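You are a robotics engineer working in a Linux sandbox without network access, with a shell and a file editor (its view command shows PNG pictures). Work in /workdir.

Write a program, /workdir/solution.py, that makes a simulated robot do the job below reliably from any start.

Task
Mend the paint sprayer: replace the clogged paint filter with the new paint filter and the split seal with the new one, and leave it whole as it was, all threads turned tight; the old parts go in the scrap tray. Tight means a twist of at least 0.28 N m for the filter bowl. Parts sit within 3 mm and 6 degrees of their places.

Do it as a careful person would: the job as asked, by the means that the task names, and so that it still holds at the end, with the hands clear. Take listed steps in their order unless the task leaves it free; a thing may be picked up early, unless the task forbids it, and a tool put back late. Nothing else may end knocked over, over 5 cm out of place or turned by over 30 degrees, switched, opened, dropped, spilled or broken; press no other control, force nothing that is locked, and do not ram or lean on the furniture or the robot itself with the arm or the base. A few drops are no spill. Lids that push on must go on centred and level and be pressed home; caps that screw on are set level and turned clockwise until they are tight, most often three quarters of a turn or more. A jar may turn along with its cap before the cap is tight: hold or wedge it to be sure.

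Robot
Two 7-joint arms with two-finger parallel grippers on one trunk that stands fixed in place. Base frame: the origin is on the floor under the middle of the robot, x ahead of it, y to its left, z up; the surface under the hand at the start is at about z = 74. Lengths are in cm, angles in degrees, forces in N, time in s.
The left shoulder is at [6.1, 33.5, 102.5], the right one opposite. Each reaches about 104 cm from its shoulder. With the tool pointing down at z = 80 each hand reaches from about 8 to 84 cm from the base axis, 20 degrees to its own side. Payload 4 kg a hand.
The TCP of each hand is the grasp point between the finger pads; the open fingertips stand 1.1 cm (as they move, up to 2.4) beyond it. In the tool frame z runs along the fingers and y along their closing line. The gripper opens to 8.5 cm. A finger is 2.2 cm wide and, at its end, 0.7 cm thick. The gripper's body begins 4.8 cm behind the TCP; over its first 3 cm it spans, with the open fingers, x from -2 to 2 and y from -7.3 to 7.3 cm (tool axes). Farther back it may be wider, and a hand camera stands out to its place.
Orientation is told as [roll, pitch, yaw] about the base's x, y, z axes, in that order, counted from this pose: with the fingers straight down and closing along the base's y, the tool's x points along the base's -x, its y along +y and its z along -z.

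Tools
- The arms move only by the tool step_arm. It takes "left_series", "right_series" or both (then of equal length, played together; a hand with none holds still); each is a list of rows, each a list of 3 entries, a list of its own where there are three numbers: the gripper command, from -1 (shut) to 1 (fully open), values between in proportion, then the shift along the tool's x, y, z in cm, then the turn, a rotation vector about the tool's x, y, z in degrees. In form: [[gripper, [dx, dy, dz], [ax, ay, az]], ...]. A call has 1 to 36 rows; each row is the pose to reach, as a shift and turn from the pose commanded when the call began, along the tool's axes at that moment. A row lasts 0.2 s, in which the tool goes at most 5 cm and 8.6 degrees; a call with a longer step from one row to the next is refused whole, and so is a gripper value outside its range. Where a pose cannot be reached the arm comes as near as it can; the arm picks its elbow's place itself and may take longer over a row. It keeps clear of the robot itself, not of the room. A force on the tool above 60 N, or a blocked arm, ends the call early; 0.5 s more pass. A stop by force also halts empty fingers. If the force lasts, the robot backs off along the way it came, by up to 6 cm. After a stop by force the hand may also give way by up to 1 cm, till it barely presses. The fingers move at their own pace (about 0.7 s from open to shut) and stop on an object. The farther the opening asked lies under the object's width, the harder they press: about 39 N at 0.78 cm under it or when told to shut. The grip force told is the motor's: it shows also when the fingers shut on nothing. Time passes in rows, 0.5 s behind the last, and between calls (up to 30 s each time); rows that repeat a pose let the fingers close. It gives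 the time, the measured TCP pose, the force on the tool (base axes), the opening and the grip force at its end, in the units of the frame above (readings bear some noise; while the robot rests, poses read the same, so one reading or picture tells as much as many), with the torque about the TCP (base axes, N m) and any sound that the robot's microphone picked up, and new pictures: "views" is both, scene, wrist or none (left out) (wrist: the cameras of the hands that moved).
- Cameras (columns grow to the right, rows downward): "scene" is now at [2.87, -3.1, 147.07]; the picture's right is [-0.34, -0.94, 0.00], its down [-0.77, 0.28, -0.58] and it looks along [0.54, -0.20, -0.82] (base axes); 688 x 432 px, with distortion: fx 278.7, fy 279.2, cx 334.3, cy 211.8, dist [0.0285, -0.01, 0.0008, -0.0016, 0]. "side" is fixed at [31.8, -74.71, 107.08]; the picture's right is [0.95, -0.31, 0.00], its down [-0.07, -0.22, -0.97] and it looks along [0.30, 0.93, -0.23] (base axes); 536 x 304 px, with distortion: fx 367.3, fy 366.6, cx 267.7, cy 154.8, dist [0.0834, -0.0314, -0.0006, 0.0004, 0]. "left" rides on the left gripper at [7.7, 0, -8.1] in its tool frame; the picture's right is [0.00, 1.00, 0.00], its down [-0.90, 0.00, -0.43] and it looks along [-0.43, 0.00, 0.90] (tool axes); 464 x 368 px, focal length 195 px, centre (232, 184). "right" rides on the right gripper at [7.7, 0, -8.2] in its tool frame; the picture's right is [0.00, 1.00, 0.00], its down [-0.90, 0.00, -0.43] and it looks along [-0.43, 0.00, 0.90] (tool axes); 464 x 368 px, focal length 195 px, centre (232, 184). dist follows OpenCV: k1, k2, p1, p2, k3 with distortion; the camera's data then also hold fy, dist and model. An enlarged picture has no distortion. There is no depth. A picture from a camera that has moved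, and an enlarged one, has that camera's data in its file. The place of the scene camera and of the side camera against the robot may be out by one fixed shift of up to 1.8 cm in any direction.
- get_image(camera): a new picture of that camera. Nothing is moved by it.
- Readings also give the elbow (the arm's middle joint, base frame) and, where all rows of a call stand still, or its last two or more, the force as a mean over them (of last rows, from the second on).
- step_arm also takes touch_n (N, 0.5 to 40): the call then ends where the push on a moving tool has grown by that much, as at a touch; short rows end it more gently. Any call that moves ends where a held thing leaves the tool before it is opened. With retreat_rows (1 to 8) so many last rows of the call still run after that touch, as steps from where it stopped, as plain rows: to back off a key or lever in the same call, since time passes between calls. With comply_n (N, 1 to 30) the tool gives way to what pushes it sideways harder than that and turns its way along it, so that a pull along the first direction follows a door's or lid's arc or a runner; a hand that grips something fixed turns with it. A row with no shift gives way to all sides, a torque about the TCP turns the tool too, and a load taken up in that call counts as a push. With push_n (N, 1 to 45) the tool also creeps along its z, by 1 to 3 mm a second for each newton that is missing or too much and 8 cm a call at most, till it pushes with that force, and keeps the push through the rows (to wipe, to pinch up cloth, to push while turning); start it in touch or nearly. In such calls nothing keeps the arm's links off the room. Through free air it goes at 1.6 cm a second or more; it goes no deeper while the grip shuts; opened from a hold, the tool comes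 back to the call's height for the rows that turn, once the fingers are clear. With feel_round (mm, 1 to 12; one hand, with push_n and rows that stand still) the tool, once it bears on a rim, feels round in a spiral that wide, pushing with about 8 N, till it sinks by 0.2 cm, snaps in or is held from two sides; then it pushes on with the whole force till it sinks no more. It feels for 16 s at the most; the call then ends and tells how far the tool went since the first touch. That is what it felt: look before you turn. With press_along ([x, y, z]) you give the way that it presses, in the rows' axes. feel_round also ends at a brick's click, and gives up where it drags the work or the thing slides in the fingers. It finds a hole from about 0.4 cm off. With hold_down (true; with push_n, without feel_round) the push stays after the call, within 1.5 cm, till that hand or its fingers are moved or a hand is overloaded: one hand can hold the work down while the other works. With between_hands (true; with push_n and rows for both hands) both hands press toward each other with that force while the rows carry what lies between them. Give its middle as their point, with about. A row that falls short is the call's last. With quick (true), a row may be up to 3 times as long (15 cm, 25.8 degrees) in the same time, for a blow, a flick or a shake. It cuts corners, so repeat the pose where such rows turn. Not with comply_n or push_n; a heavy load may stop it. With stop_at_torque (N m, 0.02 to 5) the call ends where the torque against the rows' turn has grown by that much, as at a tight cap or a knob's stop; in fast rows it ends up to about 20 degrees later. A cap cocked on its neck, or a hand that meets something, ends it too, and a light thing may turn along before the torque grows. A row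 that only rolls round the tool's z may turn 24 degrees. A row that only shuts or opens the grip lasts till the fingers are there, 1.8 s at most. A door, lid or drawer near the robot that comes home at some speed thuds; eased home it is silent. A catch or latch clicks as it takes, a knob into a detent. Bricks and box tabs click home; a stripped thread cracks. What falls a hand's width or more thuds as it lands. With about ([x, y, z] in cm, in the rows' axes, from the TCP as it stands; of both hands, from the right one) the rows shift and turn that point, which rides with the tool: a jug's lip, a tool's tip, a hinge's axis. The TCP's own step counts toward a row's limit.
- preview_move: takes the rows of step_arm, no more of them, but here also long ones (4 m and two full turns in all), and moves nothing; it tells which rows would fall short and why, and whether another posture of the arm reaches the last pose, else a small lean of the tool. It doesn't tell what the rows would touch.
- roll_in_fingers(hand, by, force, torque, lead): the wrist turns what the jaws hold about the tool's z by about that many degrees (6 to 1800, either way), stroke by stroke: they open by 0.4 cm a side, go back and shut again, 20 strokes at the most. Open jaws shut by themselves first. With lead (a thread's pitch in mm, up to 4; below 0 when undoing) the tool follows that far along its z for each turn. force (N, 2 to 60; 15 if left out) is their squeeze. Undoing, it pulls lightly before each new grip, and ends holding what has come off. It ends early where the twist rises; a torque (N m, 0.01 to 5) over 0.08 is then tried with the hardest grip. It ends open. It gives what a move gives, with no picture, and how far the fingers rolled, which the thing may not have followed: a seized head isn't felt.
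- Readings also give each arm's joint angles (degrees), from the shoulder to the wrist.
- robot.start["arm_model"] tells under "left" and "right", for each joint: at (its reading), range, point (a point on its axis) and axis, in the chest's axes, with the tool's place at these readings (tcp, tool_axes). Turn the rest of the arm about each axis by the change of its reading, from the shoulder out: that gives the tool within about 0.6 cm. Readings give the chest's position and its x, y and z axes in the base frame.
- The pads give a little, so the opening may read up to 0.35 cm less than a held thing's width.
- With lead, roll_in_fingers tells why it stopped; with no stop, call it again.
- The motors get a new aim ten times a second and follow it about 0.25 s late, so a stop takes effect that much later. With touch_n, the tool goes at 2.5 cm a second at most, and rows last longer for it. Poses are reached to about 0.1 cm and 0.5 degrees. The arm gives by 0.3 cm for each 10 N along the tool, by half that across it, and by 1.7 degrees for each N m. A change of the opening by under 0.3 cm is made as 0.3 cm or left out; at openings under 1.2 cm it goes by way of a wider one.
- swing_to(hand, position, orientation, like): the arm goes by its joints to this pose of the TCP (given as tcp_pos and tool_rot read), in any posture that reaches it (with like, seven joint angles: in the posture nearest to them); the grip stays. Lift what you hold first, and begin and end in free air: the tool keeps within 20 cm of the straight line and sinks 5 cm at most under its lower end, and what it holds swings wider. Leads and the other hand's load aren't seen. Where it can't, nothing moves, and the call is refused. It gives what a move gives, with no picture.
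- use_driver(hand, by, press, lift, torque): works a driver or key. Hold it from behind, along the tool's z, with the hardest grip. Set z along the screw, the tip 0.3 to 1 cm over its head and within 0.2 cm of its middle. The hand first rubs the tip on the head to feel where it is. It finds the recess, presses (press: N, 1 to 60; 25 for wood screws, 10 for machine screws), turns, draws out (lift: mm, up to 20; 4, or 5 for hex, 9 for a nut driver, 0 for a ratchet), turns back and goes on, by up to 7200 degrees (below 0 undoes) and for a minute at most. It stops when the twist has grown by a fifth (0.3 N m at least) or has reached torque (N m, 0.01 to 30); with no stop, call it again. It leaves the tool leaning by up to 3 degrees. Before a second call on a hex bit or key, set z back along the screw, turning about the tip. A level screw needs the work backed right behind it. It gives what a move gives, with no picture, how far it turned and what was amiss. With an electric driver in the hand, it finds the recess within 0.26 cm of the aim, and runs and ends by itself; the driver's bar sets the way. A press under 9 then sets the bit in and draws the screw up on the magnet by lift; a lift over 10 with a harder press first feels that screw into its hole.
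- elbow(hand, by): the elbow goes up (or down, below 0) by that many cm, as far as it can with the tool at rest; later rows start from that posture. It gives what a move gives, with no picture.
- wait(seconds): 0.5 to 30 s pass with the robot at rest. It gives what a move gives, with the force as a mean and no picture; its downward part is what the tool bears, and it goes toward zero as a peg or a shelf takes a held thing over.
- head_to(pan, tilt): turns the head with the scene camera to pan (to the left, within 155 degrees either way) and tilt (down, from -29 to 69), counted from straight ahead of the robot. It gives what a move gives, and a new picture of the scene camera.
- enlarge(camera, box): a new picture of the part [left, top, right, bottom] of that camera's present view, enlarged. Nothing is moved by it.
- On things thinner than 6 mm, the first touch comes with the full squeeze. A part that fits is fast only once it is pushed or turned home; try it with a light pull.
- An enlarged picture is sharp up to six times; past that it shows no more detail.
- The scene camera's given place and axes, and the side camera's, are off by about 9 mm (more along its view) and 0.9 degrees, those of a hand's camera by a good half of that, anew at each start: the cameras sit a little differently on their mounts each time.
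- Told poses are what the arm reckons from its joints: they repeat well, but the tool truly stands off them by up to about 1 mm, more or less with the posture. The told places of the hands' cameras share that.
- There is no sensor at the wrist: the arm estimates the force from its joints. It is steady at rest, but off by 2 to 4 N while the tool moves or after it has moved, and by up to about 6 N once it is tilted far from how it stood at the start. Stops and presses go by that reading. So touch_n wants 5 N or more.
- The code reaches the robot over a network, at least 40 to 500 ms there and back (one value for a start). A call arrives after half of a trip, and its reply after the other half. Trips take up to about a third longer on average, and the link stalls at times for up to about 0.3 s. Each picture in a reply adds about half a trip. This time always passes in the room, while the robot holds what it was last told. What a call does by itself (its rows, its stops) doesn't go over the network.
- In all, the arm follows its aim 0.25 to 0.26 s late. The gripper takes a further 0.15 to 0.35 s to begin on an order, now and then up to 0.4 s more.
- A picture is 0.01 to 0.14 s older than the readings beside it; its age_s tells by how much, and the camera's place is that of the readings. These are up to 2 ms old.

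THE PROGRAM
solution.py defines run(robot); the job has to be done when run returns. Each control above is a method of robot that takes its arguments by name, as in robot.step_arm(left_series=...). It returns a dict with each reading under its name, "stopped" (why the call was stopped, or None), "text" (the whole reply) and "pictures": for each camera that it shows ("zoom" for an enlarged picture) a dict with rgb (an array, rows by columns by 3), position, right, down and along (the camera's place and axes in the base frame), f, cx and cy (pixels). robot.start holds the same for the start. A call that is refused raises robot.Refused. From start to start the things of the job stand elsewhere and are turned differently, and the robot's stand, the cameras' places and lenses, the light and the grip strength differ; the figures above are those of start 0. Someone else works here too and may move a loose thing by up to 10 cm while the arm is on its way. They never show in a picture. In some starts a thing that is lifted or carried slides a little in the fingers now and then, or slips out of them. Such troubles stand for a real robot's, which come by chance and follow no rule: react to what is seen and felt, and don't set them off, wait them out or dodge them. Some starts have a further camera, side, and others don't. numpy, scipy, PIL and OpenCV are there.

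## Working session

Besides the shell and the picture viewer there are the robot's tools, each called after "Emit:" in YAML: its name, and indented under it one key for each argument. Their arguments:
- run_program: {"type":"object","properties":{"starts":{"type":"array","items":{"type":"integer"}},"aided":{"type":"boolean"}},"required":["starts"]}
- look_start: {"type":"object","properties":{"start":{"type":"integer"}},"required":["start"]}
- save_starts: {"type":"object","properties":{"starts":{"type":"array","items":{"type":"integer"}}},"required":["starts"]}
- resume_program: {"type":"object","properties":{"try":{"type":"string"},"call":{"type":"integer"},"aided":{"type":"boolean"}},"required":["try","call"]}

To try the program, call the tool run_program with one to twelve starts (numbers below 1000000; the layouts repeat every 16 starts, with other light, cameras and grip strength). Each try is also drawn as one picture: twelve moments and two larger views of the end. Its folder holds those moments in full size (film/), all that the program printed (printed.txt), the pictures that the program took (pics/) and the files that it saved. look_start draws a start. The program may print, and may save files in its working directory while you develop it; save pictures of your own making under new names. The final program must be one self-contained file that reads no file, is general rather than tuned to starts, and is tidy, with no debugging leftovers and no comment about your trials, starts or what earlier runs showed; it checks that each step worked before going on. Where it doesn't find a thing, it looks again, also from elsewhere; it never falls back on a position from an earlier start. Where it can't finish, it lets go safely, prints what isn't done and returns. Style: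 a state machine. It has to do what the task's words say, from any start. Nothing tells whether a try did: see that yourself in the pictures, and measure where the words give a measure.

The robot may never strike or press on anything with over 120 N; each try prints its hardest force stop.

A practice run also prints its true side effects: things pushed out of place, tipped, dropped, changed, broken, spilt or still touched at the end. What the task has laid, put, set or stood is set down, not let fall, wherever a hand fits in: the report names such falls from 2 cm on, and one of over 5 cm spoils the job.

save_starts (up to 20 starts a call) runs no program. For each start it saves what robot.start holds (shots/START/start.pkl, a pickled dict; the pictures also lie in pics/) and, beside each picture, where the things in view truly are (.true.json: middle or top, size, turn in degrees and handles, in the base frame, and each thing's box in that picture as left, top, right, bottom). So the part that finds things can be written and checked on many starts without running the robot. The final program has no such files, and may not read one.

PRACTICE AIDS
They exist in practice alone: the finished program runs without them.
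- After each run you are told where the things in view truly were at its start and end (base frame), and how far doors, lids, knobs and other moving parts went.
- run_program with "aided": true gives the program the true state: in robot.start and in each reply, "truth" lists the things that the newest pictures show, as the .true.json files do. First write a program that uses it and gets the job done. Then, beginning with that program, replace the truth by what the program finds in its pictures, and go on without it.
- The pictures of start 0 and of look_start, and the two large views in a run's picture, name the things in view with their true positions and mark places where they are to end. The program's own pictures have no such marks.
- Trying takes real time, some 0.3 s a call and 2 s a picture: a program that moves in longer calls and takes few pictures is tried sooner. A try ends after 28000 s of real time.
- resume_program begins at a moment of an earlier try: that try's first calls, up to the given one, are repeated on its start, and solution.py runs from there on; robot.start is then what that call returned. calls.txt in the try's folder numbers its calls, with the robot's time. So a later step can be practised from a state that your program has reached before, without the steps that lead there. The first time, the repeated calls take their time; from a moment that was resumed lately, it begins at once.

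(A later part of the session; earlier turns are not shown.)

```bash
cd /workdir && cat src/60_work.py
```

```text
# ---------------------------------------------------------------- looking round

class Looker:
    """Brings the cameras to where they are needed, and finds things with them."""

    def __init__(self, robot):
        self.robot = robot
        self.bench = Bench()
        self.planner = Planner(self.bench)
        self.arms = [Arm(robot, "right"), Arm(robot, "left")]
        self.bench.claim([arm.pose.p for arm in self.arms])
        self.early_views = []

    def park(self, arm):
        if np.linalg.norm(arm.pose.p - arm.rest.p) > 1.5:
            arm.go(self.planner.route(arm, arm.rest))
        arm.unwind()

    def travel(self, arm, goal):
        for other in self.arms:
            if other is not arm:
                self.park(other)
        arm.go(self.planner.route(arm, goal))
        arm.check_hold()

    def views(self, point, radius, count=3, whole=False, slope=0.0):
        """Pictures of the space round a point, each from another side."""
        arms = [arm for arm in self.arms if arm.load is not None] or self.arms
        eyes = self.planner.eyes_over(point, radius, (0, 0.3, 0.55))
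        marks = rim(point, UP, 0.4 * radius, 6)[0]
        solids = [solid for solid in self.bench.solids() if solid.top() > point[2] + 1 and solid.distance(point) > 0]
        costs = [4 * np.mean(~in_sight(eye, marks, solids, 1.5))
                 + 2 * abs(flat_distance(eye, point) / (eye - point)[2] - slope) for eye in eyes]
        options = [(cost, arm, pose, k) for arm in arms
                   for cost, pose, k in self.planner.viewpoints(arm, point, radius, eyes)]
        for _ in range(count if options else 0):
            _, arm, pose, k = min(options, key=lambda o: o[0] + costs[o[3]] + self.planner.effort(o[1], o[2]))
            costs = [cost + 0.15 * max(35 - angle_between(eye - point, eyes[k] - point), 0)
                     for cost, eye in zip(costs, eyes)]
            self.travel(arm, pose)
            view = arm.look(None if whole else ball(point, radius))
            view.aim, view.span = point, radius + (7.0 if whole else 0.0)
            yield view

    def overviews(self):
        """Pictures that together cover the bench."""
        for x, y in ((6, -6), (-8, -4), (14, -14), (-4, 16), (14, 4), (-4, -22), (8, 28)):
            yield from self.views(self.bench.sprayer.to_world([x, y, 2.0]), 15.0, 1, whole=True)

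    def see(self, view, guesses, loose=True):
        """The part at the guess that the picture bears out best, or None."""
        fits = []
        for guess in guesses:
            if guess.name == "old seal" and self.bench.at_home(guess):
                foot, share = measure_neck(view, self.bench.sprayer.p, True)
                seal = self.bench.home(guess.name, foot)
                fits.append((seal, min(share + 0.2, 2 * cracks_of(view, seal))))
            else:
                part, share = measure_part(view, guess, loose)
                if part.name == "old seal" and self.bench.on_neck(part):
                    share = min(share, 2 * cracks_of(view, part))
                fits.append((part, share))
        part, share = max(fits, key=lambda fit: fit[1], default=(None, 0))
        if part is not None: log('see',part.name,part.centre,part.axis,round(share,2),len(fits),'truth',_tr(part.name))
        return part if share > (0.55 if loose else 0.4) else None

    def guesses(self, view, name):
        """Where in a picture a part may be: on the neck, on the peg, or where something like it has turned up."""
        bench = self.bench
        fixed = [bench.home(name)]
        if name == "bowl":
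            fixed.append(fixed[0].placed(fixed[0].centre + UP * (THREAD_LENGTH + 0.4)))
        if name == "new seal":
            fixed.append(seal_at(name, bench.block.p + UP * (PEG_SHOULDER + SEAL_THICKNESS / 2)))
        fixed = [guess for guess in fixed if flat_distance(guess.centre, view.aim) < view.span]
        spotted = [guess for guess in spot_part(view, name, view.aim, view.span)
                   if min(solid.distance(guess.centre + UP * 0.9) for solid in bench.solids()) > 0]
        if name == "bowl":
            return [guess for guess in fixed + spotted if shading_of(view, guess) > 0.4]
        if name != "new filter":
            spotted = [guess for guess in spotted if bench.in_tray(guess.centre)
                       or all(measure_part(early, guess, True)[1] < 0.55 for early in self.early_views)]
        return fixed + spotted

    def locate(self, name):
        """Looks for a missing part, where it may be and then all over the bench; tells whether it was found."""
        places = [at_height(place, BENCH_Z + 2) for place in self.bench.missing[name]]
        near = [self.views(place, 11.0, 2) for k, place in enumerate(places)
                if all(flat_distance(place, other) > 6 for other in places[:k])]
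        for view in itertools.chain(*near, self.overviews()):
            guess = self.see(view, self.guesses(view, name))
            for close in () if guess is None else self.views(guess.centre, guess.length / 2 + 3.0, 2, slope=0.45):
                part = self.see(close, [guess] + self.guesses(close, name))
                if part is not None and (name != "bowl" or shading_of(close, part) > 0.5):
                    self.bench.record(part, close.pose.p)
                    return True
        return False

    def locate_tray(self, guess):
        """Measures the tray, near a guess or wherever it stands, and finds the old parts that should lie in it."""
        bench = self.bench
        scrap = [name for name in OLD_PARTS if name in bench.parts and bench.in_tray(bench.parts[name].centre)]
        for guess in itertools.chain([guess], map(spot_tray, self.overviews())):
            for view in () if guess is None else self.views(guess.p + UP * 2, 11.0, 2):
                tray = find_tray(view)
                if tray is not None:
                    bench.tray = tray
                    bench.claim(Box("tray", tray, *TRAY_BOX).surface(20.0))
                    for name in scrap:
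                        part = self.see(view, [spot for spot in spot_part(view, name, tray.p, TRAY_HALF)
                                               if bench.in_tray(spot.centre)])
                        if part is None:
                            bench.doubt(name, tray.p)
                        else:
                            bench.record(part, view.pose.p)
                    return
        raise Setback("the scrap tray does not show")

    def free_places(self):
        """(cost, place) for clear spots of the bench, away from its front edge and from where the work goes on."""
        bench, solids = self.bench, self.bench.solids(["bench"])
        shun = [bench.sprayer.p, bench.tray.p] + [part.centre for part in bench.parts.values()]
        found = []
        for x, y in ((-2, 14), (6, -14), (-4, 4), (8, 22)):
            centre = bench.sprayer.to_world([x, y, 0.0])
            for view in self.views(centre, 15.0, 1, whole=True):
                places, room = plain_room(view, centre, 26.0, solids)
                places, room = places[::3, ::3].reshape(-1, 3), room[::3, ::3].ravel()
                for solid in solids:
                    room = np.minimum(room, np.min([solid.distance(places + UP * h) for h in (0.5, 5.0)], axis=0))
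                near = np.min([np.linalg.norm((places - point)[:, :2], axis=1) for point in shun], axis=0)
                behind = places[:, 0] - bench.front
                cost = (np.maximum(6.0 - room, 0) + 0.3 * np.maximum(17.0 - near, 0)
                        + 0.12 * np.linalg.norm(places - bench.sprayer.p, axis=1)
                        + 0.15 * np.maximum(bench.outside(places), 0) + 0.4 * np.maximum(20.0 - behind, 0))
                usable = (room > 3.8) & (behind > 0) & (bench.outside(places) < 12.0)
                found += zip(cost[usable], places[usable])
            if sum(cost < 7.0 for cost, _ in found) > 3:
                break
        chosen = []
        for cost, place in sorted(found, key=lambda entry: entry[0]):
            if len(chosen) < 10 and all(flat_distance(place, other) > 3.0 for _, other in chosen):
                chosen.append((cost, place))
        if not chosen:
            raise Setback("no clear spot shows on the bench")
        log('places',[(round(float(c),1),p[:2].round().tolist()) for c,p in chosen])
        return chosen


def first_found(finder, views):
    """What the finder makes of the first view in which it finds anything, or None."""
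    return next((found for found in map(finder, views) if found is not None), None)


# ---------------------------------------------------------------- handwork

class Worker(Looker):
    """Taking, fitting and setting down, with whichever arm suits."""

    def __init__(self, robot):
        super().__init__(robot)
        self.handled = None         # the part that a hand is on its way to, or busy with

    def reach_for(self, name, targets, rises=(HOVER, HOVER), grips=None):
        """Brings an open hand round a part, in a grip that suits one of the targets.

        Gives the arm, and the part in its frame."""
        self.handled, bench = name, self.bench
        task = self.arms, bench.parts[name], grips or GRIPS[name], targets, rises
        plan = self.planner.best_grip(*task)
        if plan is None:
            self.handled = next((other for other in bench.loose_parts() if other != name
                                 and Planner(bench.without(other)).best_grip(*task)), name)
            raise (Setback if grips and self.handled == name else Awkward)(f"no hand fits round the {name}")
        arm, load, pose, part = plan
        arm.set_opening(width_of(load) + (2.4 if name == "bowl" and not grips else FINGER_ROOM))
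        self.travel(arm, pose.shifted(way_out(pose) * HOVER))
        view = arm.look(np.concatenate([ball(part.end(end), part.radius + 1.2) for end in (1, -1)]))
        seen = self.see(view, [part], loose=False)
        if seen is None or flat_distance(seen.centre, part.centre) > 0.8:
            raise Setback(f"the {name} is not where it was")
        seen = seen.placed(at_height(seen.centre, part.centre[2]), part.axis if part.axis[2] > 0.5 else seen.axis)
        bench.parts[name] = seen
        pose = aligned(pose, load, seen)
        arm.settle(pose.shifted(way_out(pose) * HOVER), 0.05)
        if arm.feel(-way_out(pose) * HOVER, 9.0, 0.5):
            raise Setback(f"the fingers met something on their way to the {name}")
        arm.settle(pose, 0.05)
        return arm, load

    def take(self, name, targets, rise=HOVER, grips=None):
        """Picks a part up; gives the arm. rise is how high it will have to hover at the target."""
        arm, load = self.reach_for(name, targets, (HOVER, rise), grips)
        if fingertip(2 * load.radius) - load.centre[2] < SEAL_THICKNESS / 2 and "seal" in name:
            arm.set_opening(2 * load.radius + 0.7)
            arm.feel(-UP * 0.8, 5.0, 0.1)
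            load = load_for(load, 0, SEAL_THICKNESS / 2)
        arm.set_opening(width_of(load) - SQUEEZE)
        arm.load = load
        arm.check_hold()
        self.lift(arm, HOVER)
        return arm

    def lift(self, arm, rise):
        if arm.feel(UP * 1.5, 15.0, 0.3):
            arm.check_hold()
            raise Setback(f"the {arm.load.name} does not come free")
        self.bench.parts.pop(arm.load.name, None)
        arm.shift(UP * (rise - 1.5), 1.5)
        arm.check_hold()

    def hover_over(self, arm, targets, rise=HOVER):
        """Carries the load to above the best of the targets; gives the pose that has it there."""
        _, pose, _ = self.planner.best_pose(arm, arm.load, targets, rise)
        if pose is None:
            raise Setback(f"the hand cannot bring the {arm.load.name} to its place")
        self.travel(arm, pose.shifted(UP * rise))
        return pose

    def lower(self, arm, pose, beyond):
        """Goes straight down to the pose, gently, till a touch; gives how far above the pose that was."""
        gap = arm.pose.p[2] - pose.p[2]
        if gap < 1.6 or not arm.feel(-UP * (gap - 1.3), 7.0, 0.45):
            arm.settle(pose.shifted(UP * 1.3))
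            if not arm.feel(-UP * (1.3 + beyond), 6.0, 0.12):
                raise Setback(f"nothing bears the {arm.load.name}")
        arm.check_hold()
        return arm.pose.p[2] - pose.p[2]

    def release(self, arm):
        load, arm.load = arm.load, None
        self.bench.record(load.carried(arm.pose))
        arm.set_opening(width_of(load) + FINGER_ROOM)
        arm.shift(way_out(arm.pose) * HOVER, 1.0)

    def confirm(self, arm, name):
        """Looks at a part that the hand has just left."""
        part = self.bench.parts[name]
        view = arm.look(np.concatenate([ball(part.end(end), part.radius + 1.4) for end in (1, -1)]))
        seen = self.see(view, [part])
        if seen is None:
            self.bench.doubt(name)
        else:
            self.bench.record(seen, view.pose.p)
        self.handled = None

    def rest_places(self, part, or_lying=False):
        """(cost, target) for a part on clear spots of the bench, from where it can be taken up again."""
        places = self.free_places()
        height = SEAL_RELEASE if "seal" in part.name else part.length / 2
        standing = [(cost, part.placed(place + UP * height)) for cost, place in places]
        targets = self.planner.handy(self.arms, standing, GRIPS[part.name])
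        if or_lying and "seal" not in part.name:
            is_bowl = part.name == "bowl"
            extra, height, grips = (25, BOWL_LYING, TIPPING_GRIPS) if is_bowl else (0, part.radius, GRIPS[part.name])
            lying = [(cost + extra, part.placed(place + UP * height, turn(UP * heading)[:, 0]))
                     for cost, place in places[:5] for heading in range(0, 360, 30)]
            targets += self.planner.handy(self.arms, lying, grips)
        return targets

    def put_aside(self, arm, targets):
        """Sets the load down at one of the targets on the bench."""
        name = arm.load.name
        for _ in range(3):
            pose = self.hover_over(arm, targets)
            taken = arm.load.carried(pose)
            if self.measure_load(arm) is not None:
                pose = aligned(pose, arm.load, taken)
                arm.settle(pose.shifted(UP * HOVER), 0.1)
            if self.lower(arm, pose, 2.5) < 1.0 or name != "bowl":
                self.release(arm)
                self.confirm(arm, name)
                return
            targets = [(cost, target) for cost, target in targets if flat_distance(target.centre, taken.centre) > 2.0]
            arm.shift(UP * HOVER, 1.0)
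        raise Setback(f"the {name} met something before it was down")

    def fit(self, arm, rise, tolerance):
        """Lowers the load on to the neck till it is at its depth."""
        name = arm.load.name
        short = UP * (THREAD_LENGTH if name == "bowl" else 0.0)

        def target_at(foot):
            return self.bench.home(name, foot + short)

        pose = self.hover_over(arm, [(0, target_at(self.bench.sprayer.p))], rise)
        for along, across in FIT_NUDGES:
            self.stand_aside(arm, pose.shifted(UP * rise))
            foot = self.sight(arm)
            way = unit(at_height(arm.pose.R[:, 0], 0))
            pose = aligned(pose, arm.load, target_at(foot + tolerance * (along * way + across * np.cross(UP, way))))
            arm.settle(pose.shifted(UP * rise), 0.05)
            gap = self.lower(arm, pose, 0.9)
            log('fit gap',name,round(gap,2),'foot',foot,'nudge',along,across)
            if 0.3 < gap < 1.6:
                arm.feel_round(4)
                arm.check_hold()
                gap = arm.pose.p[2] - pose.p[2]
                log('after feel_round',round(gap,2),arm.pose.p-pose.p,arm.force)
            if gap < 0.35:
                return
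            self.lift(arm, max(rise - gap, 1.6))
        raise Setback(f"the {name} does not go home")

    def stand_aside(self, arm, hover):
        """Steps back from above the neck till the load no longer hides it from the camera."""
        away = unit(at_height(self.bench.sprayer.p - arm.eye(hover), 0))
        marks = rim(self.bench.neck(NECK_TOP), UP, 1.5, 12)[0]
        body = body_of(arm.opening, arm.load)

        def cost(pose):
            hidden = ~in_sight(arm.eye(pose), marks, hand_boxes(pose, arm.opening) + [arm.load.carried(pose)])
            return (10 * hidden.mean() + arm.strain(pose) + 0.3 * self.planner.risk([pose], body)
                    + 0.1 * np.linalg.norm(pose.p - hover.p))

        pose = min((hover.shifted(away * back + UP * up) for back in range(5) for up in (0, 1.5)), key=cost)
        arm.go(straight(arm.pose, pose, 1.5))
        arm.check_hold()

    def measure_load(self, arm, *others):
        """Measures how the load sits in the fingers; gives the picture, which covers the other points too, or None."""
        load = arm.load.carried(arm.pose)
        view = arm.look(np.concatenate([*(ball(load.end(end), load.radius + 0.7) for end in (1, -1)), *others]),
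                        past_load=False)
        load = self.see(view, [arm.load.carried(view.tool)])
        if load is None:
            return None
        arm.load = load.carried(view.tool.inverse())
        view.blockers.append(load)
        return view

    def sight(self, arm):
        """Measures the load in the fingers and, in the same picture, the neck; gives the neck's foot."""
        bench, load = self.bench, arm.load
        view = self.measure_load(arm, ball(bench.neck(NECK_SEAT), 2.8))
        if view is None:
            raise Setback(f"the {load.name} does not show in the fingers")
        if load.name == "bowl":
            view.blockers.append(bench.home("new filter"))
            seal, share = measure_part(view, bench.home("new seal"), False)
            foot = at_height(seal.centre, BENCH_Z)
        else:
            foot, share = measure_neck(view, bench.sprayer.p, load.name == "new filter")
        log('sight',load.name,arm.load.centre,arm.load.axis,'neck',foot,round(share,2))
        return foot if share > 0.45 and flat_distance(foot, bench.sprayer.p) < 0.6 else bench.sprayer.p

    def free_hand(self, arm):
        """Gets a hand out of whatever it was doing: what it holds is set down, or let go where it is fast."""
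        arm.follow([arm.pose])
        if arm.holding() and not arm.feel(UP * 1.5, 15.0, 0.3):
            self.bench.parts.pop(arm.load.name, None)
            try:
                self.put_aside(arm, self.rest_places(arm.load, or_lying=True))
            except Setback:
                self.lower_till_borne(arm)
        self.let_go(arm)
        try:
            self.park(arm)
        except Setback:
            arm.follow(self.planner.climb(arm, arm.pose, body_of(arm.opening)))
            arm.shift(UP * max(arm.rest.p[2] - arm.pose.p[2], 0.5))
            arm.swing_to_rest()

    def lower_till_borne(self, arm):
        if arm.holding():
            arm.feel(UP * (BENCH_Z - arm.pose.p[2]), 7.0, 0.45)

    def let_go(self, arm):
        """Opens the fingers, and has what they were holding looked for again."""
        if arm.load is not None:
            self.bench.doubt(arm.load.name, arm.load.carried(arm.pose).centre)
            width, arm.load = width_of(arm.load), None
            arm.set_opening(width + FINGER_ROOM)
```

```bash
cd /workdir && cat src/70_job.py; cat dev_drop.py x_all.py x_bowl.py dev_job.py dev_log.py mres.sh devlib.py
```

```text
# ---------------------------------------------------------------- the job

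class Job(Worker):
    """The state machine. Each state is a method that checks its own result and names the next state."""

    def __init__(self, robot):
        super().__init__(robot)
        self.gearbox = self.ring = self.rough_tray = None
        self.charted = False
        self.tight = True
        self.tries = collections.Counter()

    def run(self, state="survey"):
        while state != "end":
            self.tries[state] += 1
            if self.tries[state] > MORE_TRIES.get(state, STEP_TRIES):
                state = "give_up"
            log('STATE',state); _snap(self,state)
            try:
                state = getattr(self, state)()
            except (Setback, self.robot.Refused) as setback:
                print(f"{state}: {setback}")
                state = "end" if state == "give_up" else "bring_out" if isinstance(setback, Awkward) else "recover"
        undone = [text for _, text in self.open_steps()]
        print("Not done: " + "; ".join(undone) + "." if undone else "The sprayer is mended.")

    def open_steps(self):
        """(state, what is amiss) for all that is still to do, in order."""
        if not self.charted:
            return [("survey", "the sprayer and its parts were not found")]
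        bench = self.bench

        def scrapped(name):
            return name in bench.parts and bench.in_tray(bench.parts[name].centre)

        def fitted(name):
            return name in bench.parts and bench.at_home(bench.parts[name])

        steps = [(scrapped("old filter"), "scrap_filter", "the clogged filter is not in the tray"),
                 (scrapped("old seal"), "scrap_seal", "the split seal is not in the tray"),
                 (fitted("new seal"), "fit_seal", "the new seal is not fitted"),
                 (fitted("new filter"), "fit_filter", "the new filter is not fitted"),
                 ("bowl" in bench.parts and bench.on_neck(bench.parts["bowl"]), "put_on_bowl", "the bowl is not on"),
                 (self.tight, "tighten_bowl", "the bowl is not tight")]
        return [(state, text) for done, state, text in steps if not done]

    # -- choosing the next step

    def decide(self):
        bench = self.bench
        if not self.charted:
            return "survey"
        if bench.missing:
            return "find_part"
        if self.handled is not None:
            return "look_over"
        if any(name not in bench.parts for name in ("bowl", "new seal", "new filter")):
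            return "give_up"
        if bench.parts["bowl"].axis[2] < 0.5:
            self.handled = "bowl"
            return "bring_out"
        hopeless = [state for name, state in zip(OLD_PARTS, ("scrap_filter", "scrap_seal")) if name not in bench.parts
                    or self.tries[state] >= STEP_TRIES and not bench.on_neck(bench.parts[name])]
        steps = [state for state, _ in self.open_steps() if state not in hopeless]
        if bench.on_neck(bench.parts["bowl"]) and ("fit_seal" in steps or "fit_filter" in steps):
            return "take_off_bowl"
        return steps[0] if steps else "inspect"

    def recover(self):
        """Frees the hands, and has the part that was being handled looked for again."""
        for arm in sorted(self.arms, key=lambda arm: arm.load is None):
            self.free_hand(arm)
        if self.handled is not None:
            self.bench.doubt(self.handled)
        return "decide"

    def look_over(self):
        """After a setback, has what a falling part may have struck looked for again."""
        bench = self.bench
        covered = "bowl" in bench.parts and bench.on_neck(bench.parts["bowl"])
        for name, part in list(bench.parts.items()):
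            safe = "seal" in name or bench.in_tray(part.centre) or covered and bench.on_neck(part)
            if name != self.handled and not safe:
                bench.doubt(name)
        self.handled = None
        self.locate_tray(bench.tray)
        return "decide"

    def bring_out(self):
        """Moves a part that has fallen, or is in the way, to a clear spot."""
        part = self.bench.parts[self.handled]
        if self.bench.on_neck(part):
            raise Setback(f"the {part.name} is on the neck")
        targets = self.rest_places(part, or_lying=True)
        self.put_aside(self.take(part.name, targets, grips=SPARE_GRIPS[part.name.split()[-1]]), targets)
        return "decide"

    def find_part(self):
        name = next(iter(self.bench.missing))
        if not self.locate(name):
            print(f"The {name} does not show anywhere.")
            del self.bench.missing[name]
        return "decide"

    def give_up(self):
        """Lets go of what is held on whatever lies under it, and takes the hands away."""
        for arm in self.arms:
            self.lower_till_borne(arm)
            self.let_go(arm)
        for arm in self.arms:
            self.free_hand(arm)
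        return "end"

    # -- getting to know the bench

    def survey(self):
        """Finds the sprayer and the new seal roughly, with the head's camera."""
        for arm in self.arms:
            self.park(arm)
        for pan, tilt in (self.robot.start["head pan, tilt"], (0, 52), (25, 50), (-25, 50), (50, 50), (-50, 50)):
            scene = View(self.robot.head_to(pan=pan, tilt=tilt)["pictures"]["scene"])
            for gearbox, _ in spot_gearboxes(scene)[:3]:
                level = at_height(gearbox, BENCH_Z + PEG_SHOULDER + SEAL_THICKNESS / 2)
                close = View(enlarged(self.robot, "scene", scene, rim(level, UP, 33.0, 8)[0]))
                for ring in spot_rings(close, "new seal", level, 33.0):
                    if np.hypot(*ring.centre[:2]) < FARTHEST:
                        self.gearbox, self.ring, self.rough_tray = gearbox, ring.centre, spot_tray(scene)
                        self.bench.clear_ground()
                        self.bench.claim(np.concatenate([ball(gearbox, 5.0), ball(ring.centre, 3.0)]))
                        return "calibrate"
        raise Setback("the sprayer and the new seal do not show")

    def calibrate(self):
        """Measures how each hand's camera sits on its mount, from views of the new seal."""
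        for arm in self.arms[::-1]:
            views, marks, centre, worst = [], [], self.ring, np.inf
            for pose in self.planner.calibration_poses(arm, centre):
                self.travel(arm, pose)
                view = arm.look(ball(centre, 5.0 if views else 8.0))
                for guess in spot_rings(view, "new seal", centre, 3.0 if views else 6.0)[:1]:
                    seal, share = fit_part(view, guess, ring_edge, [1] * 5, (0.3, 0.15, 0.07, 0.04))
                    if share > 0.5:
                        views.append(view)
                        marks.append(view.project(seal.centre))
                        arm.mount, centre, worst = solve_mount(views, marks, self.ring)
            if len(views) < 4 or worst > 0.2:
                arm.mount = np.zeros(6)
                raise Setback(f"the views of the {arm.side} camera do not agree")
            arm.mount, centre = refine_mount(views, arm.mount, centre)
            log('mount',arm.side,arm.mount,centre,len(views),round(worst,3))
            self.ring = at_height(centre, self.ring[2])
        return "chart"

    def chart(self):
        """Measures where everything stands."""
        bench = self.bench
        block = first_found(lambda view: find_block(view, self.ring), self.views(self.ring, 11.0))
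        between = at_height(self.gearbox + 6.0 * unit(self.ring - self.gearbox), BENCH_Z + 12.0)
        sprayer = first_found(find_sprayer, self.views(between, 13.0, 4))
        if sprayer is None or block is None:
            raise Setback("the sprayer or the seal's block does not show")
        bench.sprayer, bench.block = sprayer, block
        bench.parts = {name: bench.home(name) for name in ("bowl", *OLD_PARTS)}
        bench.parts["new seal"] = seal_at("new seal", self.ring)
        bench.clear_ground()
        bench.claim(np.concatenate([solid.surface(20.0) for solid in bench.solids(["bench"])]))
        self.locate_tray(self.rough_tray)
        bench.front = bench.ground[:, 0].min()
        self.early_views = list(itertools.islice(self.overviews(), 4))
        spot = first_found(lambda view: self.see(view, spot_new_filter(view)), self.early_views)
        bench.doubt("new filter", *([] if spot is None else [spot.centre]))
        self.charted = True
        return "decide"

    # -- the steps

    def take_off_bowl(self):
        bench = self.bench
        targets = self.rest_places(bench.parts["bowl"])
        raised = bench.parts["bowl"].centre[2] - bench.home("bowl").centre[2]
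        arm, load = self.reach_for("bowl", targets, (BOWL_RISE, HOVER))
        self.tight = False
        self.unscrew(arm, max(raised - 0.2, 0) / THREAD_LENGTH * THREAD_DEGREES)
        arm.load = load
        self.lift(arm, BOWL_RISE - 1.0)
        self.put_aside(arm, targets)
        return "decide"

    def unscrew(self, arm, undone):
        """Undoes the bowl, already undone by so many degrees, till it follows a light pull."""
        may_be_free = undone > THREAD_DEGREES / 2
        for _ in range(8):
            if may_be_free:
                arm.set_opening(2 * CAP_RADIUS - SQUEEZE)
                pose = arm.pose
                if not arm.feel(UP * 1.2, 12.0, 0.15):
                    return
                log('still fast',arm.pose.p-pose.p,arm.force)
                arm.go([pose])
            rolled, stop = arm.roll_part(-max(THREAD_DEGREES + 40 - undone, 120))
            undone += rolled
            may_be_free = undone > THREAD_DEGREES or bool(stop)
        arm.set_opening(FULL_OPENING)
        raise Setback("the bowl does not come off its thread")

    def scrap_filter(self):
        return self.scrap("old filter")

    def scrap_seal(self):
        return self.scrap("old seal")

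    def scrap(self, name):
        arm = self.take(name, self.tray_places(name))
        pose = self.hover_over(arm, self.tray_places(name))
        tray, share = fit_level_box(arm.look(), "red", self.bench.tray, TRAY_BOX, 0.2, (0.8, 0.4, 0.2))
        log('tray',round(share,2),round(flat_distance(tray.p, self.bench.tray.p),2))
        if share < 0.68 or flat_distance(tray.p, self.bench.tray.p) > 0.8:
            self.locate_tray(self.bench.tray)
            pose = self.hover_over(arm, self.tray_places(name))
        self.lower(arm, pose, 2.5)
        self.release(arm)
        self.handled = None
        self.locate_tray(self.bench.tray)
        return "decide"

    def tray_places(self, name):
        """(cost, target) for an old part in the tray: the filter lies along a wall if a hand can lay it so."""
        tray, places = self.bench.tray, []
        for side in range(0, 360, 90):
            frame = Pose(tray.p + UP * TRAY_FLOOR, tray.R @ turn(UP * side))
            if name == "old filter":
                places += [(0, filter_at(name, frame.to_world([-1.6, y, FILTER_RADIUS]), frame.R[:, 0]))
                           for y in (-1.3, 1.3)]
                places.append((25, filter_at(name, frame.to_world([2.0, 2.0, FILTER_LENGTH / 2]))))
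            else:
                places += [(0, seal_at(name, frame.to_world([3.0, y, SEAL_RELEASE - TRAY_FLOOR]))) for y in (-1, 0, 1)]
        others = [part for part in self.bench.parts.values() if part.name != name]
        gaps = [min(other.distance(target.surface(1.0)).min() for other in others) for _, target in places]
        return [(cost + 2 * max(2.0 - gap, 0), target) for (cost, target), gap in zip(places, gaps) if gap > 0.4]

    def fit_seal(self):
        return self.fit_new("new seal", 0.09)

    def fit_filter(self):
        return self.fit_new("new filter", 0.16)

    def fit_new(self, name, tolerance):
        bench = self.bench
        arm = self.take(name, [(0, bench.home(name))])
        self.fit(arm, HOVER, tolerance)
        self.release(arm)
        self.confirm(arm, name)
        if name in bench.parts and bench.at_home(bench.parts[name]):
            bench.parts[name] = bench.home(name)
        return "decide"

    def put_on_bowl(self):
        arm = self.take("bowl", [(0, self.bench.home("bowl", self.bench.neck(THREAD_LENGTH)))], BOWL_RISE)
        self.fit(arm, BOWL_RISE, 0.2)
        self.bench.parts["bowl"], arm.load = arm.load.carried(arm.pose), None
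        return self.screw_down(arm)

    def tighten_bowl(self):
        arm, _ = self.reach_for("bowl", [(0, self.bench.home("bowl"))])
        return self.screw_down(arm)

    def screw_down(self, arm):
        """Turns the bowl till it bears the torque without turning, and looks whether it has come down to its place."""
        bench, turned, held = self.bench, 0.0, False
        while not held and turned < 2 * THREAD_DEGREES:
            rolled, stop = arm.roll_part(1800, torque=TIGHT_TORQUE if turned < 1.3 * THREAD_DEGREES else LEAST_TORQUE)
            turned += max(rolled, 100)
            held = "twist" in stop and rolled < 15
        bench.parts["bowl"] = bench.home("bowl")
        arm.set_opening(FULL_OPENING)
        arm.shift(UP * HOVER, 1.0)
        self.confirm(arm, "bowl")
        if "bowl" in bench.parts and not bench.at_home(bench.parts["bowl"]):
            print("The bowl has not come down on its thread.")
            return "take_off_bowl"
        self.tight = held
        return "decide"

    def inspect(self):
        """A last look into the tray; then the hands go to rest."""
        self.locate_tray(self.bench.tray)
        if self.bench.missing:
            return "decide"
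        for arm in self.arms:
            self.park(arm)
        return "end"


def run(robot):
    Job(robot).run()

# ===== dev: lets go of parts on purpose
DROPS=[]   # (name, nth carry, fraction or None for random, lean)
STOP_AFTER_LOCATE=False
_seen=collections.Counter()
_tv=Looker.travel
def travel(self,arm,goal):
    if arm.load is not None and np.linalg.norm(goal.p-arm.pose.p)>5:
        name=arm.load.name; _seen[name]+=1
        for n,k,frac,lean in DROPS:
            if (n,k)==(name,_seen[name]):
                rng=np.random.default_rng(int(abs(sum(DEV.robot.start['left_joint angles'])*10))+len(n))
                for other in self.arms:
                    if other is not arm: self.park(other)
                poses=self.planner.route(arm,goal)
                f=rng.uniform(0.15,0.95) if frac is None else frac
                k=max(int(f*len(poses)),1)
                if k>4: arm.go(poses[:k-4]); poses=poses[k-4:]; k=4
                poses=poses[:k+3]
                if lean:
                    arm.go(poses[:k]); w=turn(UP*rng.uniform(0,360))[0]*lean
                    arm.go(straight(arm.pose,Pose(arm.pose.p+UP*1.0,turn(w)@arm.pose.R))); poses=[arm.pose]*3; k=1
                s=arm.pose; wide=(2*arm.load.radius+0.6)/FULL_OPENING*2-1
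                rows=[[arm.grip if i<k-2 else wide,s.to_local(p.p).tolist(),turn_of(s.R.T@p.R).tolist()] for i,p in enumerate(poses)]
                arm.read(arm.robot.step_arm(**{arm.side+'_series':rows+rows[-1:]*2},views='none'))
                arm.follow([arm.pose],hold=3)
                log('DROPPED',name,round(f,2),arm.load.carried(poses[min(k-1,len(poses)-1)]).centre)
                raise Setback('dev drop')
    _tv(self,arm,goal)
Looker.travel=travel
_loc=Looker.locate
def locate(self,name):
    r=_loc(self,name); log('LOCATED',name,r,self.bench.parts[name].centre if r else '',self.bench.parts[name].axis if r else '','truth',_tr(name))
    if STOP_AFTER_LOCATE and _seen: raise SystemExit
    return r
Looker.locate=locate
_run=run
_pob=Job.put_on_bowl
_once=[]
def put_on_bowl(self):
    if not _once: _once.append(1); DROPS.append(('bowl',_seen['bowl']+1,None,0))
    return _pob(self)
Job.put_on_bowl=put_on_bowl
def run(robot):
    for n in ('bowl','old filter','old seal','new seal','new filter'): DROPS.append((n,1,None,0))
    _run(robot)
_run=run
STOP_AFTER_LOCATE=True
def run(robot):
    DROPS.append(('bowl',1,None,0))
    try: _run(robot)
    except SystemExit: pass
def _tr(n):
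    k={'bowl':'filter bowl','new filter':'new paint filter','old filter':'clogged paint filter','old seal':'split seal'}.get(n,n); t=DEV.truth.get(k)
    return None if t is None else (t['centre'],t['tilt'])
_bg=Planner.best_grip
def best_grip(self,arms,part,*a):
    r=_bg(self,arms,part,*a)
    if r: log('GRIP',part.name,r[0].side,'slant',round(np.degrees(np.arctan2(r[1].axis[0],-r[1].axis[2]))),'centre',r[1].centre,'at',r[2].p,'lean',np.round(split_attitude(r[2].R)[0][:2]),'hd',round(split_attitude(r[2].R)[1]),'posture',np.round(r[0].posture(r[2]),1),'risk',round(self.risk([r[2]],body_of(2*r[1].radius+FINGER_ROOM),[r[1].name]),1),'part',r[3].centre,'truth',_tr(part.name))
    return r
Planner.best_grip=best_grip
_ho=Worker.hover_over
def hover_over(self,arm,*a):
    r=_ho(self,arm,*a); t=arm.load.carried(r); log('HOVER',arm.load.name,t.centre,t.axis,'lean',np.round(split_attitude(r.R)[0][:2]),'hd',round(split_attitude(r.R)[1]),'posture',np.round(arm.posture(r),1),'risk',round(self.planner.risk([r],body_of(2*arm.load.radius+FINGER_ROOM)),1),'open',arm.opening); return r
Worker.hover_over=hover_over
_lo=Worker.lower
def lower(self,arm,*a):
    r=_lo(self,arm,*a); log('LOWER gap',round(r,2),'F',arm.force,'open',arm.opening); return r
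Worker.lower=lower
def run(robot):
    try: Job(Tap(robot)).run()
    except Exception: log(traceback.format_exc()); raise

def _snap(job,state):
    if state in('decide','survey'): return
    for a in job.arms: a.robot=None
    r,job.robot=job.robot,None
    with open(f'snap_{DEV.n}_{state}.pkl','wb') as f: pickle.dump(_plain(job.__dict__),f)
    job.robot=r
    for a in job.arms: a.robot=r
def _plain(o,memo=None):
    memo={} if memo is None else memo
    if id(o) in memo: return memo[id(o)]
    if type(o).__name__ in('Pose','Box','Cylinder','Arm','Bench','Planner','View'):
        d=memo[id(o)]={'__cls':type(o).__name__}; d.update({k:({} if k=='layers' else _plain(v,memo)) for k,v in o.__dict__.items()}); return d
    if isinstance(o,dict) and type(o) is dict: return {k:_plain(v,memo) for k,v in o.items()}
    if isinstance(o,(list,tuple)): return type(o)(_plain(v,memo) for v in o)
    if isinstance(o,dict): return dict(o)
    return o
def _live(o,memo):
    if isinstance(o,dict) and '__cls' in o:
        if id(o) not in memo:
            x=memo[id(o)]=object.__new__(globals()[o['__cls']]); x.__dict__.update({k:_live(v,memo) for k,v in o.items() if k!='__cls'})
        return memo[id(o)]
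    if isinstance(o,dict): return {k:_live(v,memo) for k,v in o.items()}
    if isinstance(o,(list,tuple)): return type(o)(_live(v,memo) for v in o)
    return o
_go=Looker.travel
def travel(self,arm,goal):
    _go(self,arm,goal); m=arm.posture(arm.pose)
    if arm.joints[5]<15 or abs(m[2]-arm.roll)>35 or abs(arm.joints[4])>110: log('POSTURE',arm.side,arm.pose.p,arm.joints,np.round(m))
Looker.travel=travel
RESUME=None
def run(robot):
    try:
        if RESUME is None: job=Job(Tap(robot)); job.run()
        else:
            job=object.__new__(Job); job.__dict__.update(_live(pickle.loads(RESUME[0]),{})); job.robot=Tap(robot); DEV.n=RESUME[2]; job.tries=collections.Counter()
            for a in job.arms: a.robot=job.robot
            job.run(RESUME[1])
    except Exception: log(traceback.format_exc()); raise

# ================= dev only
import builtins, json, time as _time, traceback, pickle
_T0=_time.time()
np.set_printoptions(precision=2,suppress=True,linewidth=200)
def log(*a):
    with open('log.txt','a') as f: builtins.print(f'[{DEV.n:3d} {DEV.t:6.1f} {_time.process_time():5.1f}]',*a,file=f)
def print(*a):
    log('PRINT',*a); builtins.print(*a)
class DEV:
    n=0; t=0.0; truth={}; robot=None
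class Tap:
    def __init__(s,robot): s._r=robot; s.start=robot.start; s.Refused=robot.Refused; s._truth(robot.start); DEV.robot=s
    def _truth(s,o):
        for x in o.get('truth') or []:
            if 'size' in x and 'centre' in x: DEV.truth[x['name']]=x
    def __getattr__(s,k):
        f=getattr(s._r,k)
        def g(**kw):
            DEV.n+=1
            o=f(**kw); DEV.t=o.get('time',DEV.t); s._truth(o)
            if k in('roll_in_fingers',) or (o.get('stopped') and 'as much as was asked' not in o['stopped']) or 'out of reach' in o['text'] or 'sound' in o['text'] or 'heard' in o['text']:
                log(k,{a:b for a,b in kw.items() if 'series' not in a},'->',[l for l in o['text'].split('\n') if not l.startswith(('left_','right_','chest','head','time')) and 'joints allow' not in l and 'truth' not in l[:12]][:4])
            return o
        return g
_look=Arm.look
def look(self,points=None,**k):
    v=_look(self,points,**k); v.n=DEV.n
    import sys
    tag='/'.join(sys._getframe(k).f_code.co_name for k in (3,2,1))
    with open('views.jsonl','a') as f: f.write(json.dumps(dict(n=DEV.n,tag=tag,side=self.side,mount=list(self.mount),opening=self.opening,tool=[v.tool.p.tolist(),v.tool.R.tolist()],pos=v.told.p.tolist(),f=v.focal[0],
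        load=None if self.load is None else [self.load.name,self.load.centre.tolist(),self.load.axis.tolist()],truth=DEV.truth))+'\n')
    return v
Arm.look=look
#!/bin/bash
# mres.sh "RUN:CALL[:state] ..." [extra files]: a build that can resume at any of these moments
cd /workdir; python - "$1" > /tmp/resume.py <<'PY'
import sys,glob,re
out=[]
for a in sys.argv[1].split():
    run,call,*st=a.split(':'); f=sorted(glob.glob(f'runs/{run}/snap_{call}_*.pkl'))[0]
    state=st[0] if st else f.split(f'snap_{call}_')[1][:-4]
    t=[float(m[1]) for l in open(f'runs/{run}/log.txt') for m in [re.match(r'\[\s*%s\s+([\d.]+)'%call,l)] if m][0]
    out.append((t,open(f,'rb').read(),state,int(call))); print('#',f,state,t,file=sys.stderr)
print('RESUMES=%r'%out)
print('''_run0=run
def run(robot):
    global RESUME
    RESUME=min(RESUMES,key=lambda r:abs(r[0]-robot.start['time']))[1:]
    _run0(robot)
''')
PY
./build.sh /tmp/resume.py "${@:2}"
import pickle, json, glob, os, sys, time
from PIL import Image
for _f in sorted(glob.glob('/workdir/src/*.py')): exec(compile(open(_f).read(),_f,'exec'))
np.set_printoptions(precision=2,suppress=True,linewidth=170)
def draw(img,v,P,col=(0,255,0),s=1):
    for u in v.project(P):
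        if np.all(np.abs(u)<5000): cv2.circle(img,(int(round(((u[0]+.5)*s-.5)*16)),int(round(((u[1]+.5)*s-.5)*16))),10,col,-1,cv2.LINE_AA,4)
def big(v,s): return cv2.resize(v.rgb,None,fx=s,fy=s,interpolation=cv2.INTER_CUBIC)
def show(ims,cols,name='/tmp/m.png'):
    h=max(i.shape[0] for i in ims); w=max(i.shape[1] for i in ims)
    W=np.zeros((h*((len(ims)+cols-1)//cols),w*cols,3),np.uint8)
    for k,i in enumerate(ims): W[(k//cols)*h:(k//cols)*h+i.shape[0],(k%cols)*w:(k%cols)*w+i.shape[1]]=i
    cv2.imwrite(name,W[...,::-1])
def wirebox(img,v,b,col=(255,255,0),s=1):
    C=b.pose.to_world(np.array(list(itertools.product(*zip(-b.half,b.half)))))
    if (v.pose.to_local(C)[:,2]<1).any(): return
    U=(v.project(C)+.5)*s-.5
    for i in range(8):
        for k in (1,2,4):
            if not i&k: cv2.line(img,tuple(np.round(U[i]).astype(int).tolist()),tuple(np.round(U[i|k]).astype(int).tolist()),col,1,cv2.LINE_AA)
def load(path):
    j=json.load(open(path+'.json')); j['rgb']=np.array(Image.open(path+'.png').convert('RGB'))
    for k in ('position','right','down','along'): j[k]=np.array(j[k])
    return j
def truth_of(i):
    seen={}
    for f in glob.glob(f'/workdir/shots/{i}/pics/*.true.json'):
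        for t in json.load(open(f))['things']:
            if 'centre' in t: seen[t['name']]=t
    return seen

def views_of_run(d, tag=None):
    """Views of a run, rebuilt with their mounts."""
    js=[(f[:-5],json.load(open(f))) for f in sorted(glob.glob(d+'/pics/*.json')) if 'true' not in f and 'scene' not in f and 'side' not in f]
    out=[]; k=0
    for l in open(d+'/views.jsonl'):
        r=json.loads(l)
        while k<len(js) and not (np.allclose(js[k][1]['position'],r['pos'],atol=.02) and abs(js[k][1]['f']-r['f'])<.2 and not js[k][0].endswith(('000_left','000_right'))): k+=1
        if k==len(js): break
        name=js[k][0]; k+=1
        if tag and tag not in r['tag']: continue
        v=View(load(name),np.array(r['mount'])); v.tool=Pose(*r['tool']); v.hand=hand_boxes(v.tool,r['opening']); v.blockers=list(v.hand); v.r=r; v.name=name; v.truth=r['truth']
        out.append(v)
    return out
def crop(img,u,half):
    x,y=int(u[0]),int(u[1]); p=cv2.copyMakeBorder(img,half,half,half,half,0); return p[max(y,0):max(y,0)+2*half,max(x,0):max(x,0)+2*half]
def small(im,s): return cv2.resize(im,None,fx=s,fy=s,interpolation=cv2.INTER_AREA)
RUNS=['runs/016_start4']+sorted(glob.glob('runs/017_start*'),key=lambda d:int(d.split('start')[1]))
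log=print
_tr=lambda n:None
def vw(r,m):
    v=View(r['pic'],m); v.tool=Pose(r['p'],Rotation.from_euler('xyz',r['rot'],degrees=True).as_matrix()@FINGERS_DOWN); v.hand=hand_boxes(v.tool,r['w']); v.blockers=list(v.hand); return v

def _live(o,memo):
    if isinstance(o,dict) and '__cls' in o:
        if id(o) not in memo:
            x=memo[id(o)]=object.__new__(globals()[o['__cls']]); x.__dict__.update({k:_live(v,memo) for k,v in o.items() if k!='__cls'})
        return memo[id(o)]
    if isinstance(o,dict): return {k:_live(v,memo) for k,v in o.items()}
    if isinstance(o,(list,tuple)): return type(o)(_live(v,memo) for v in o)
    return o
def snap(f):
    job=object.__new__(Job); job.__dict__.update(_live(pickle.load(open(f,'rb')),{})); return job
```

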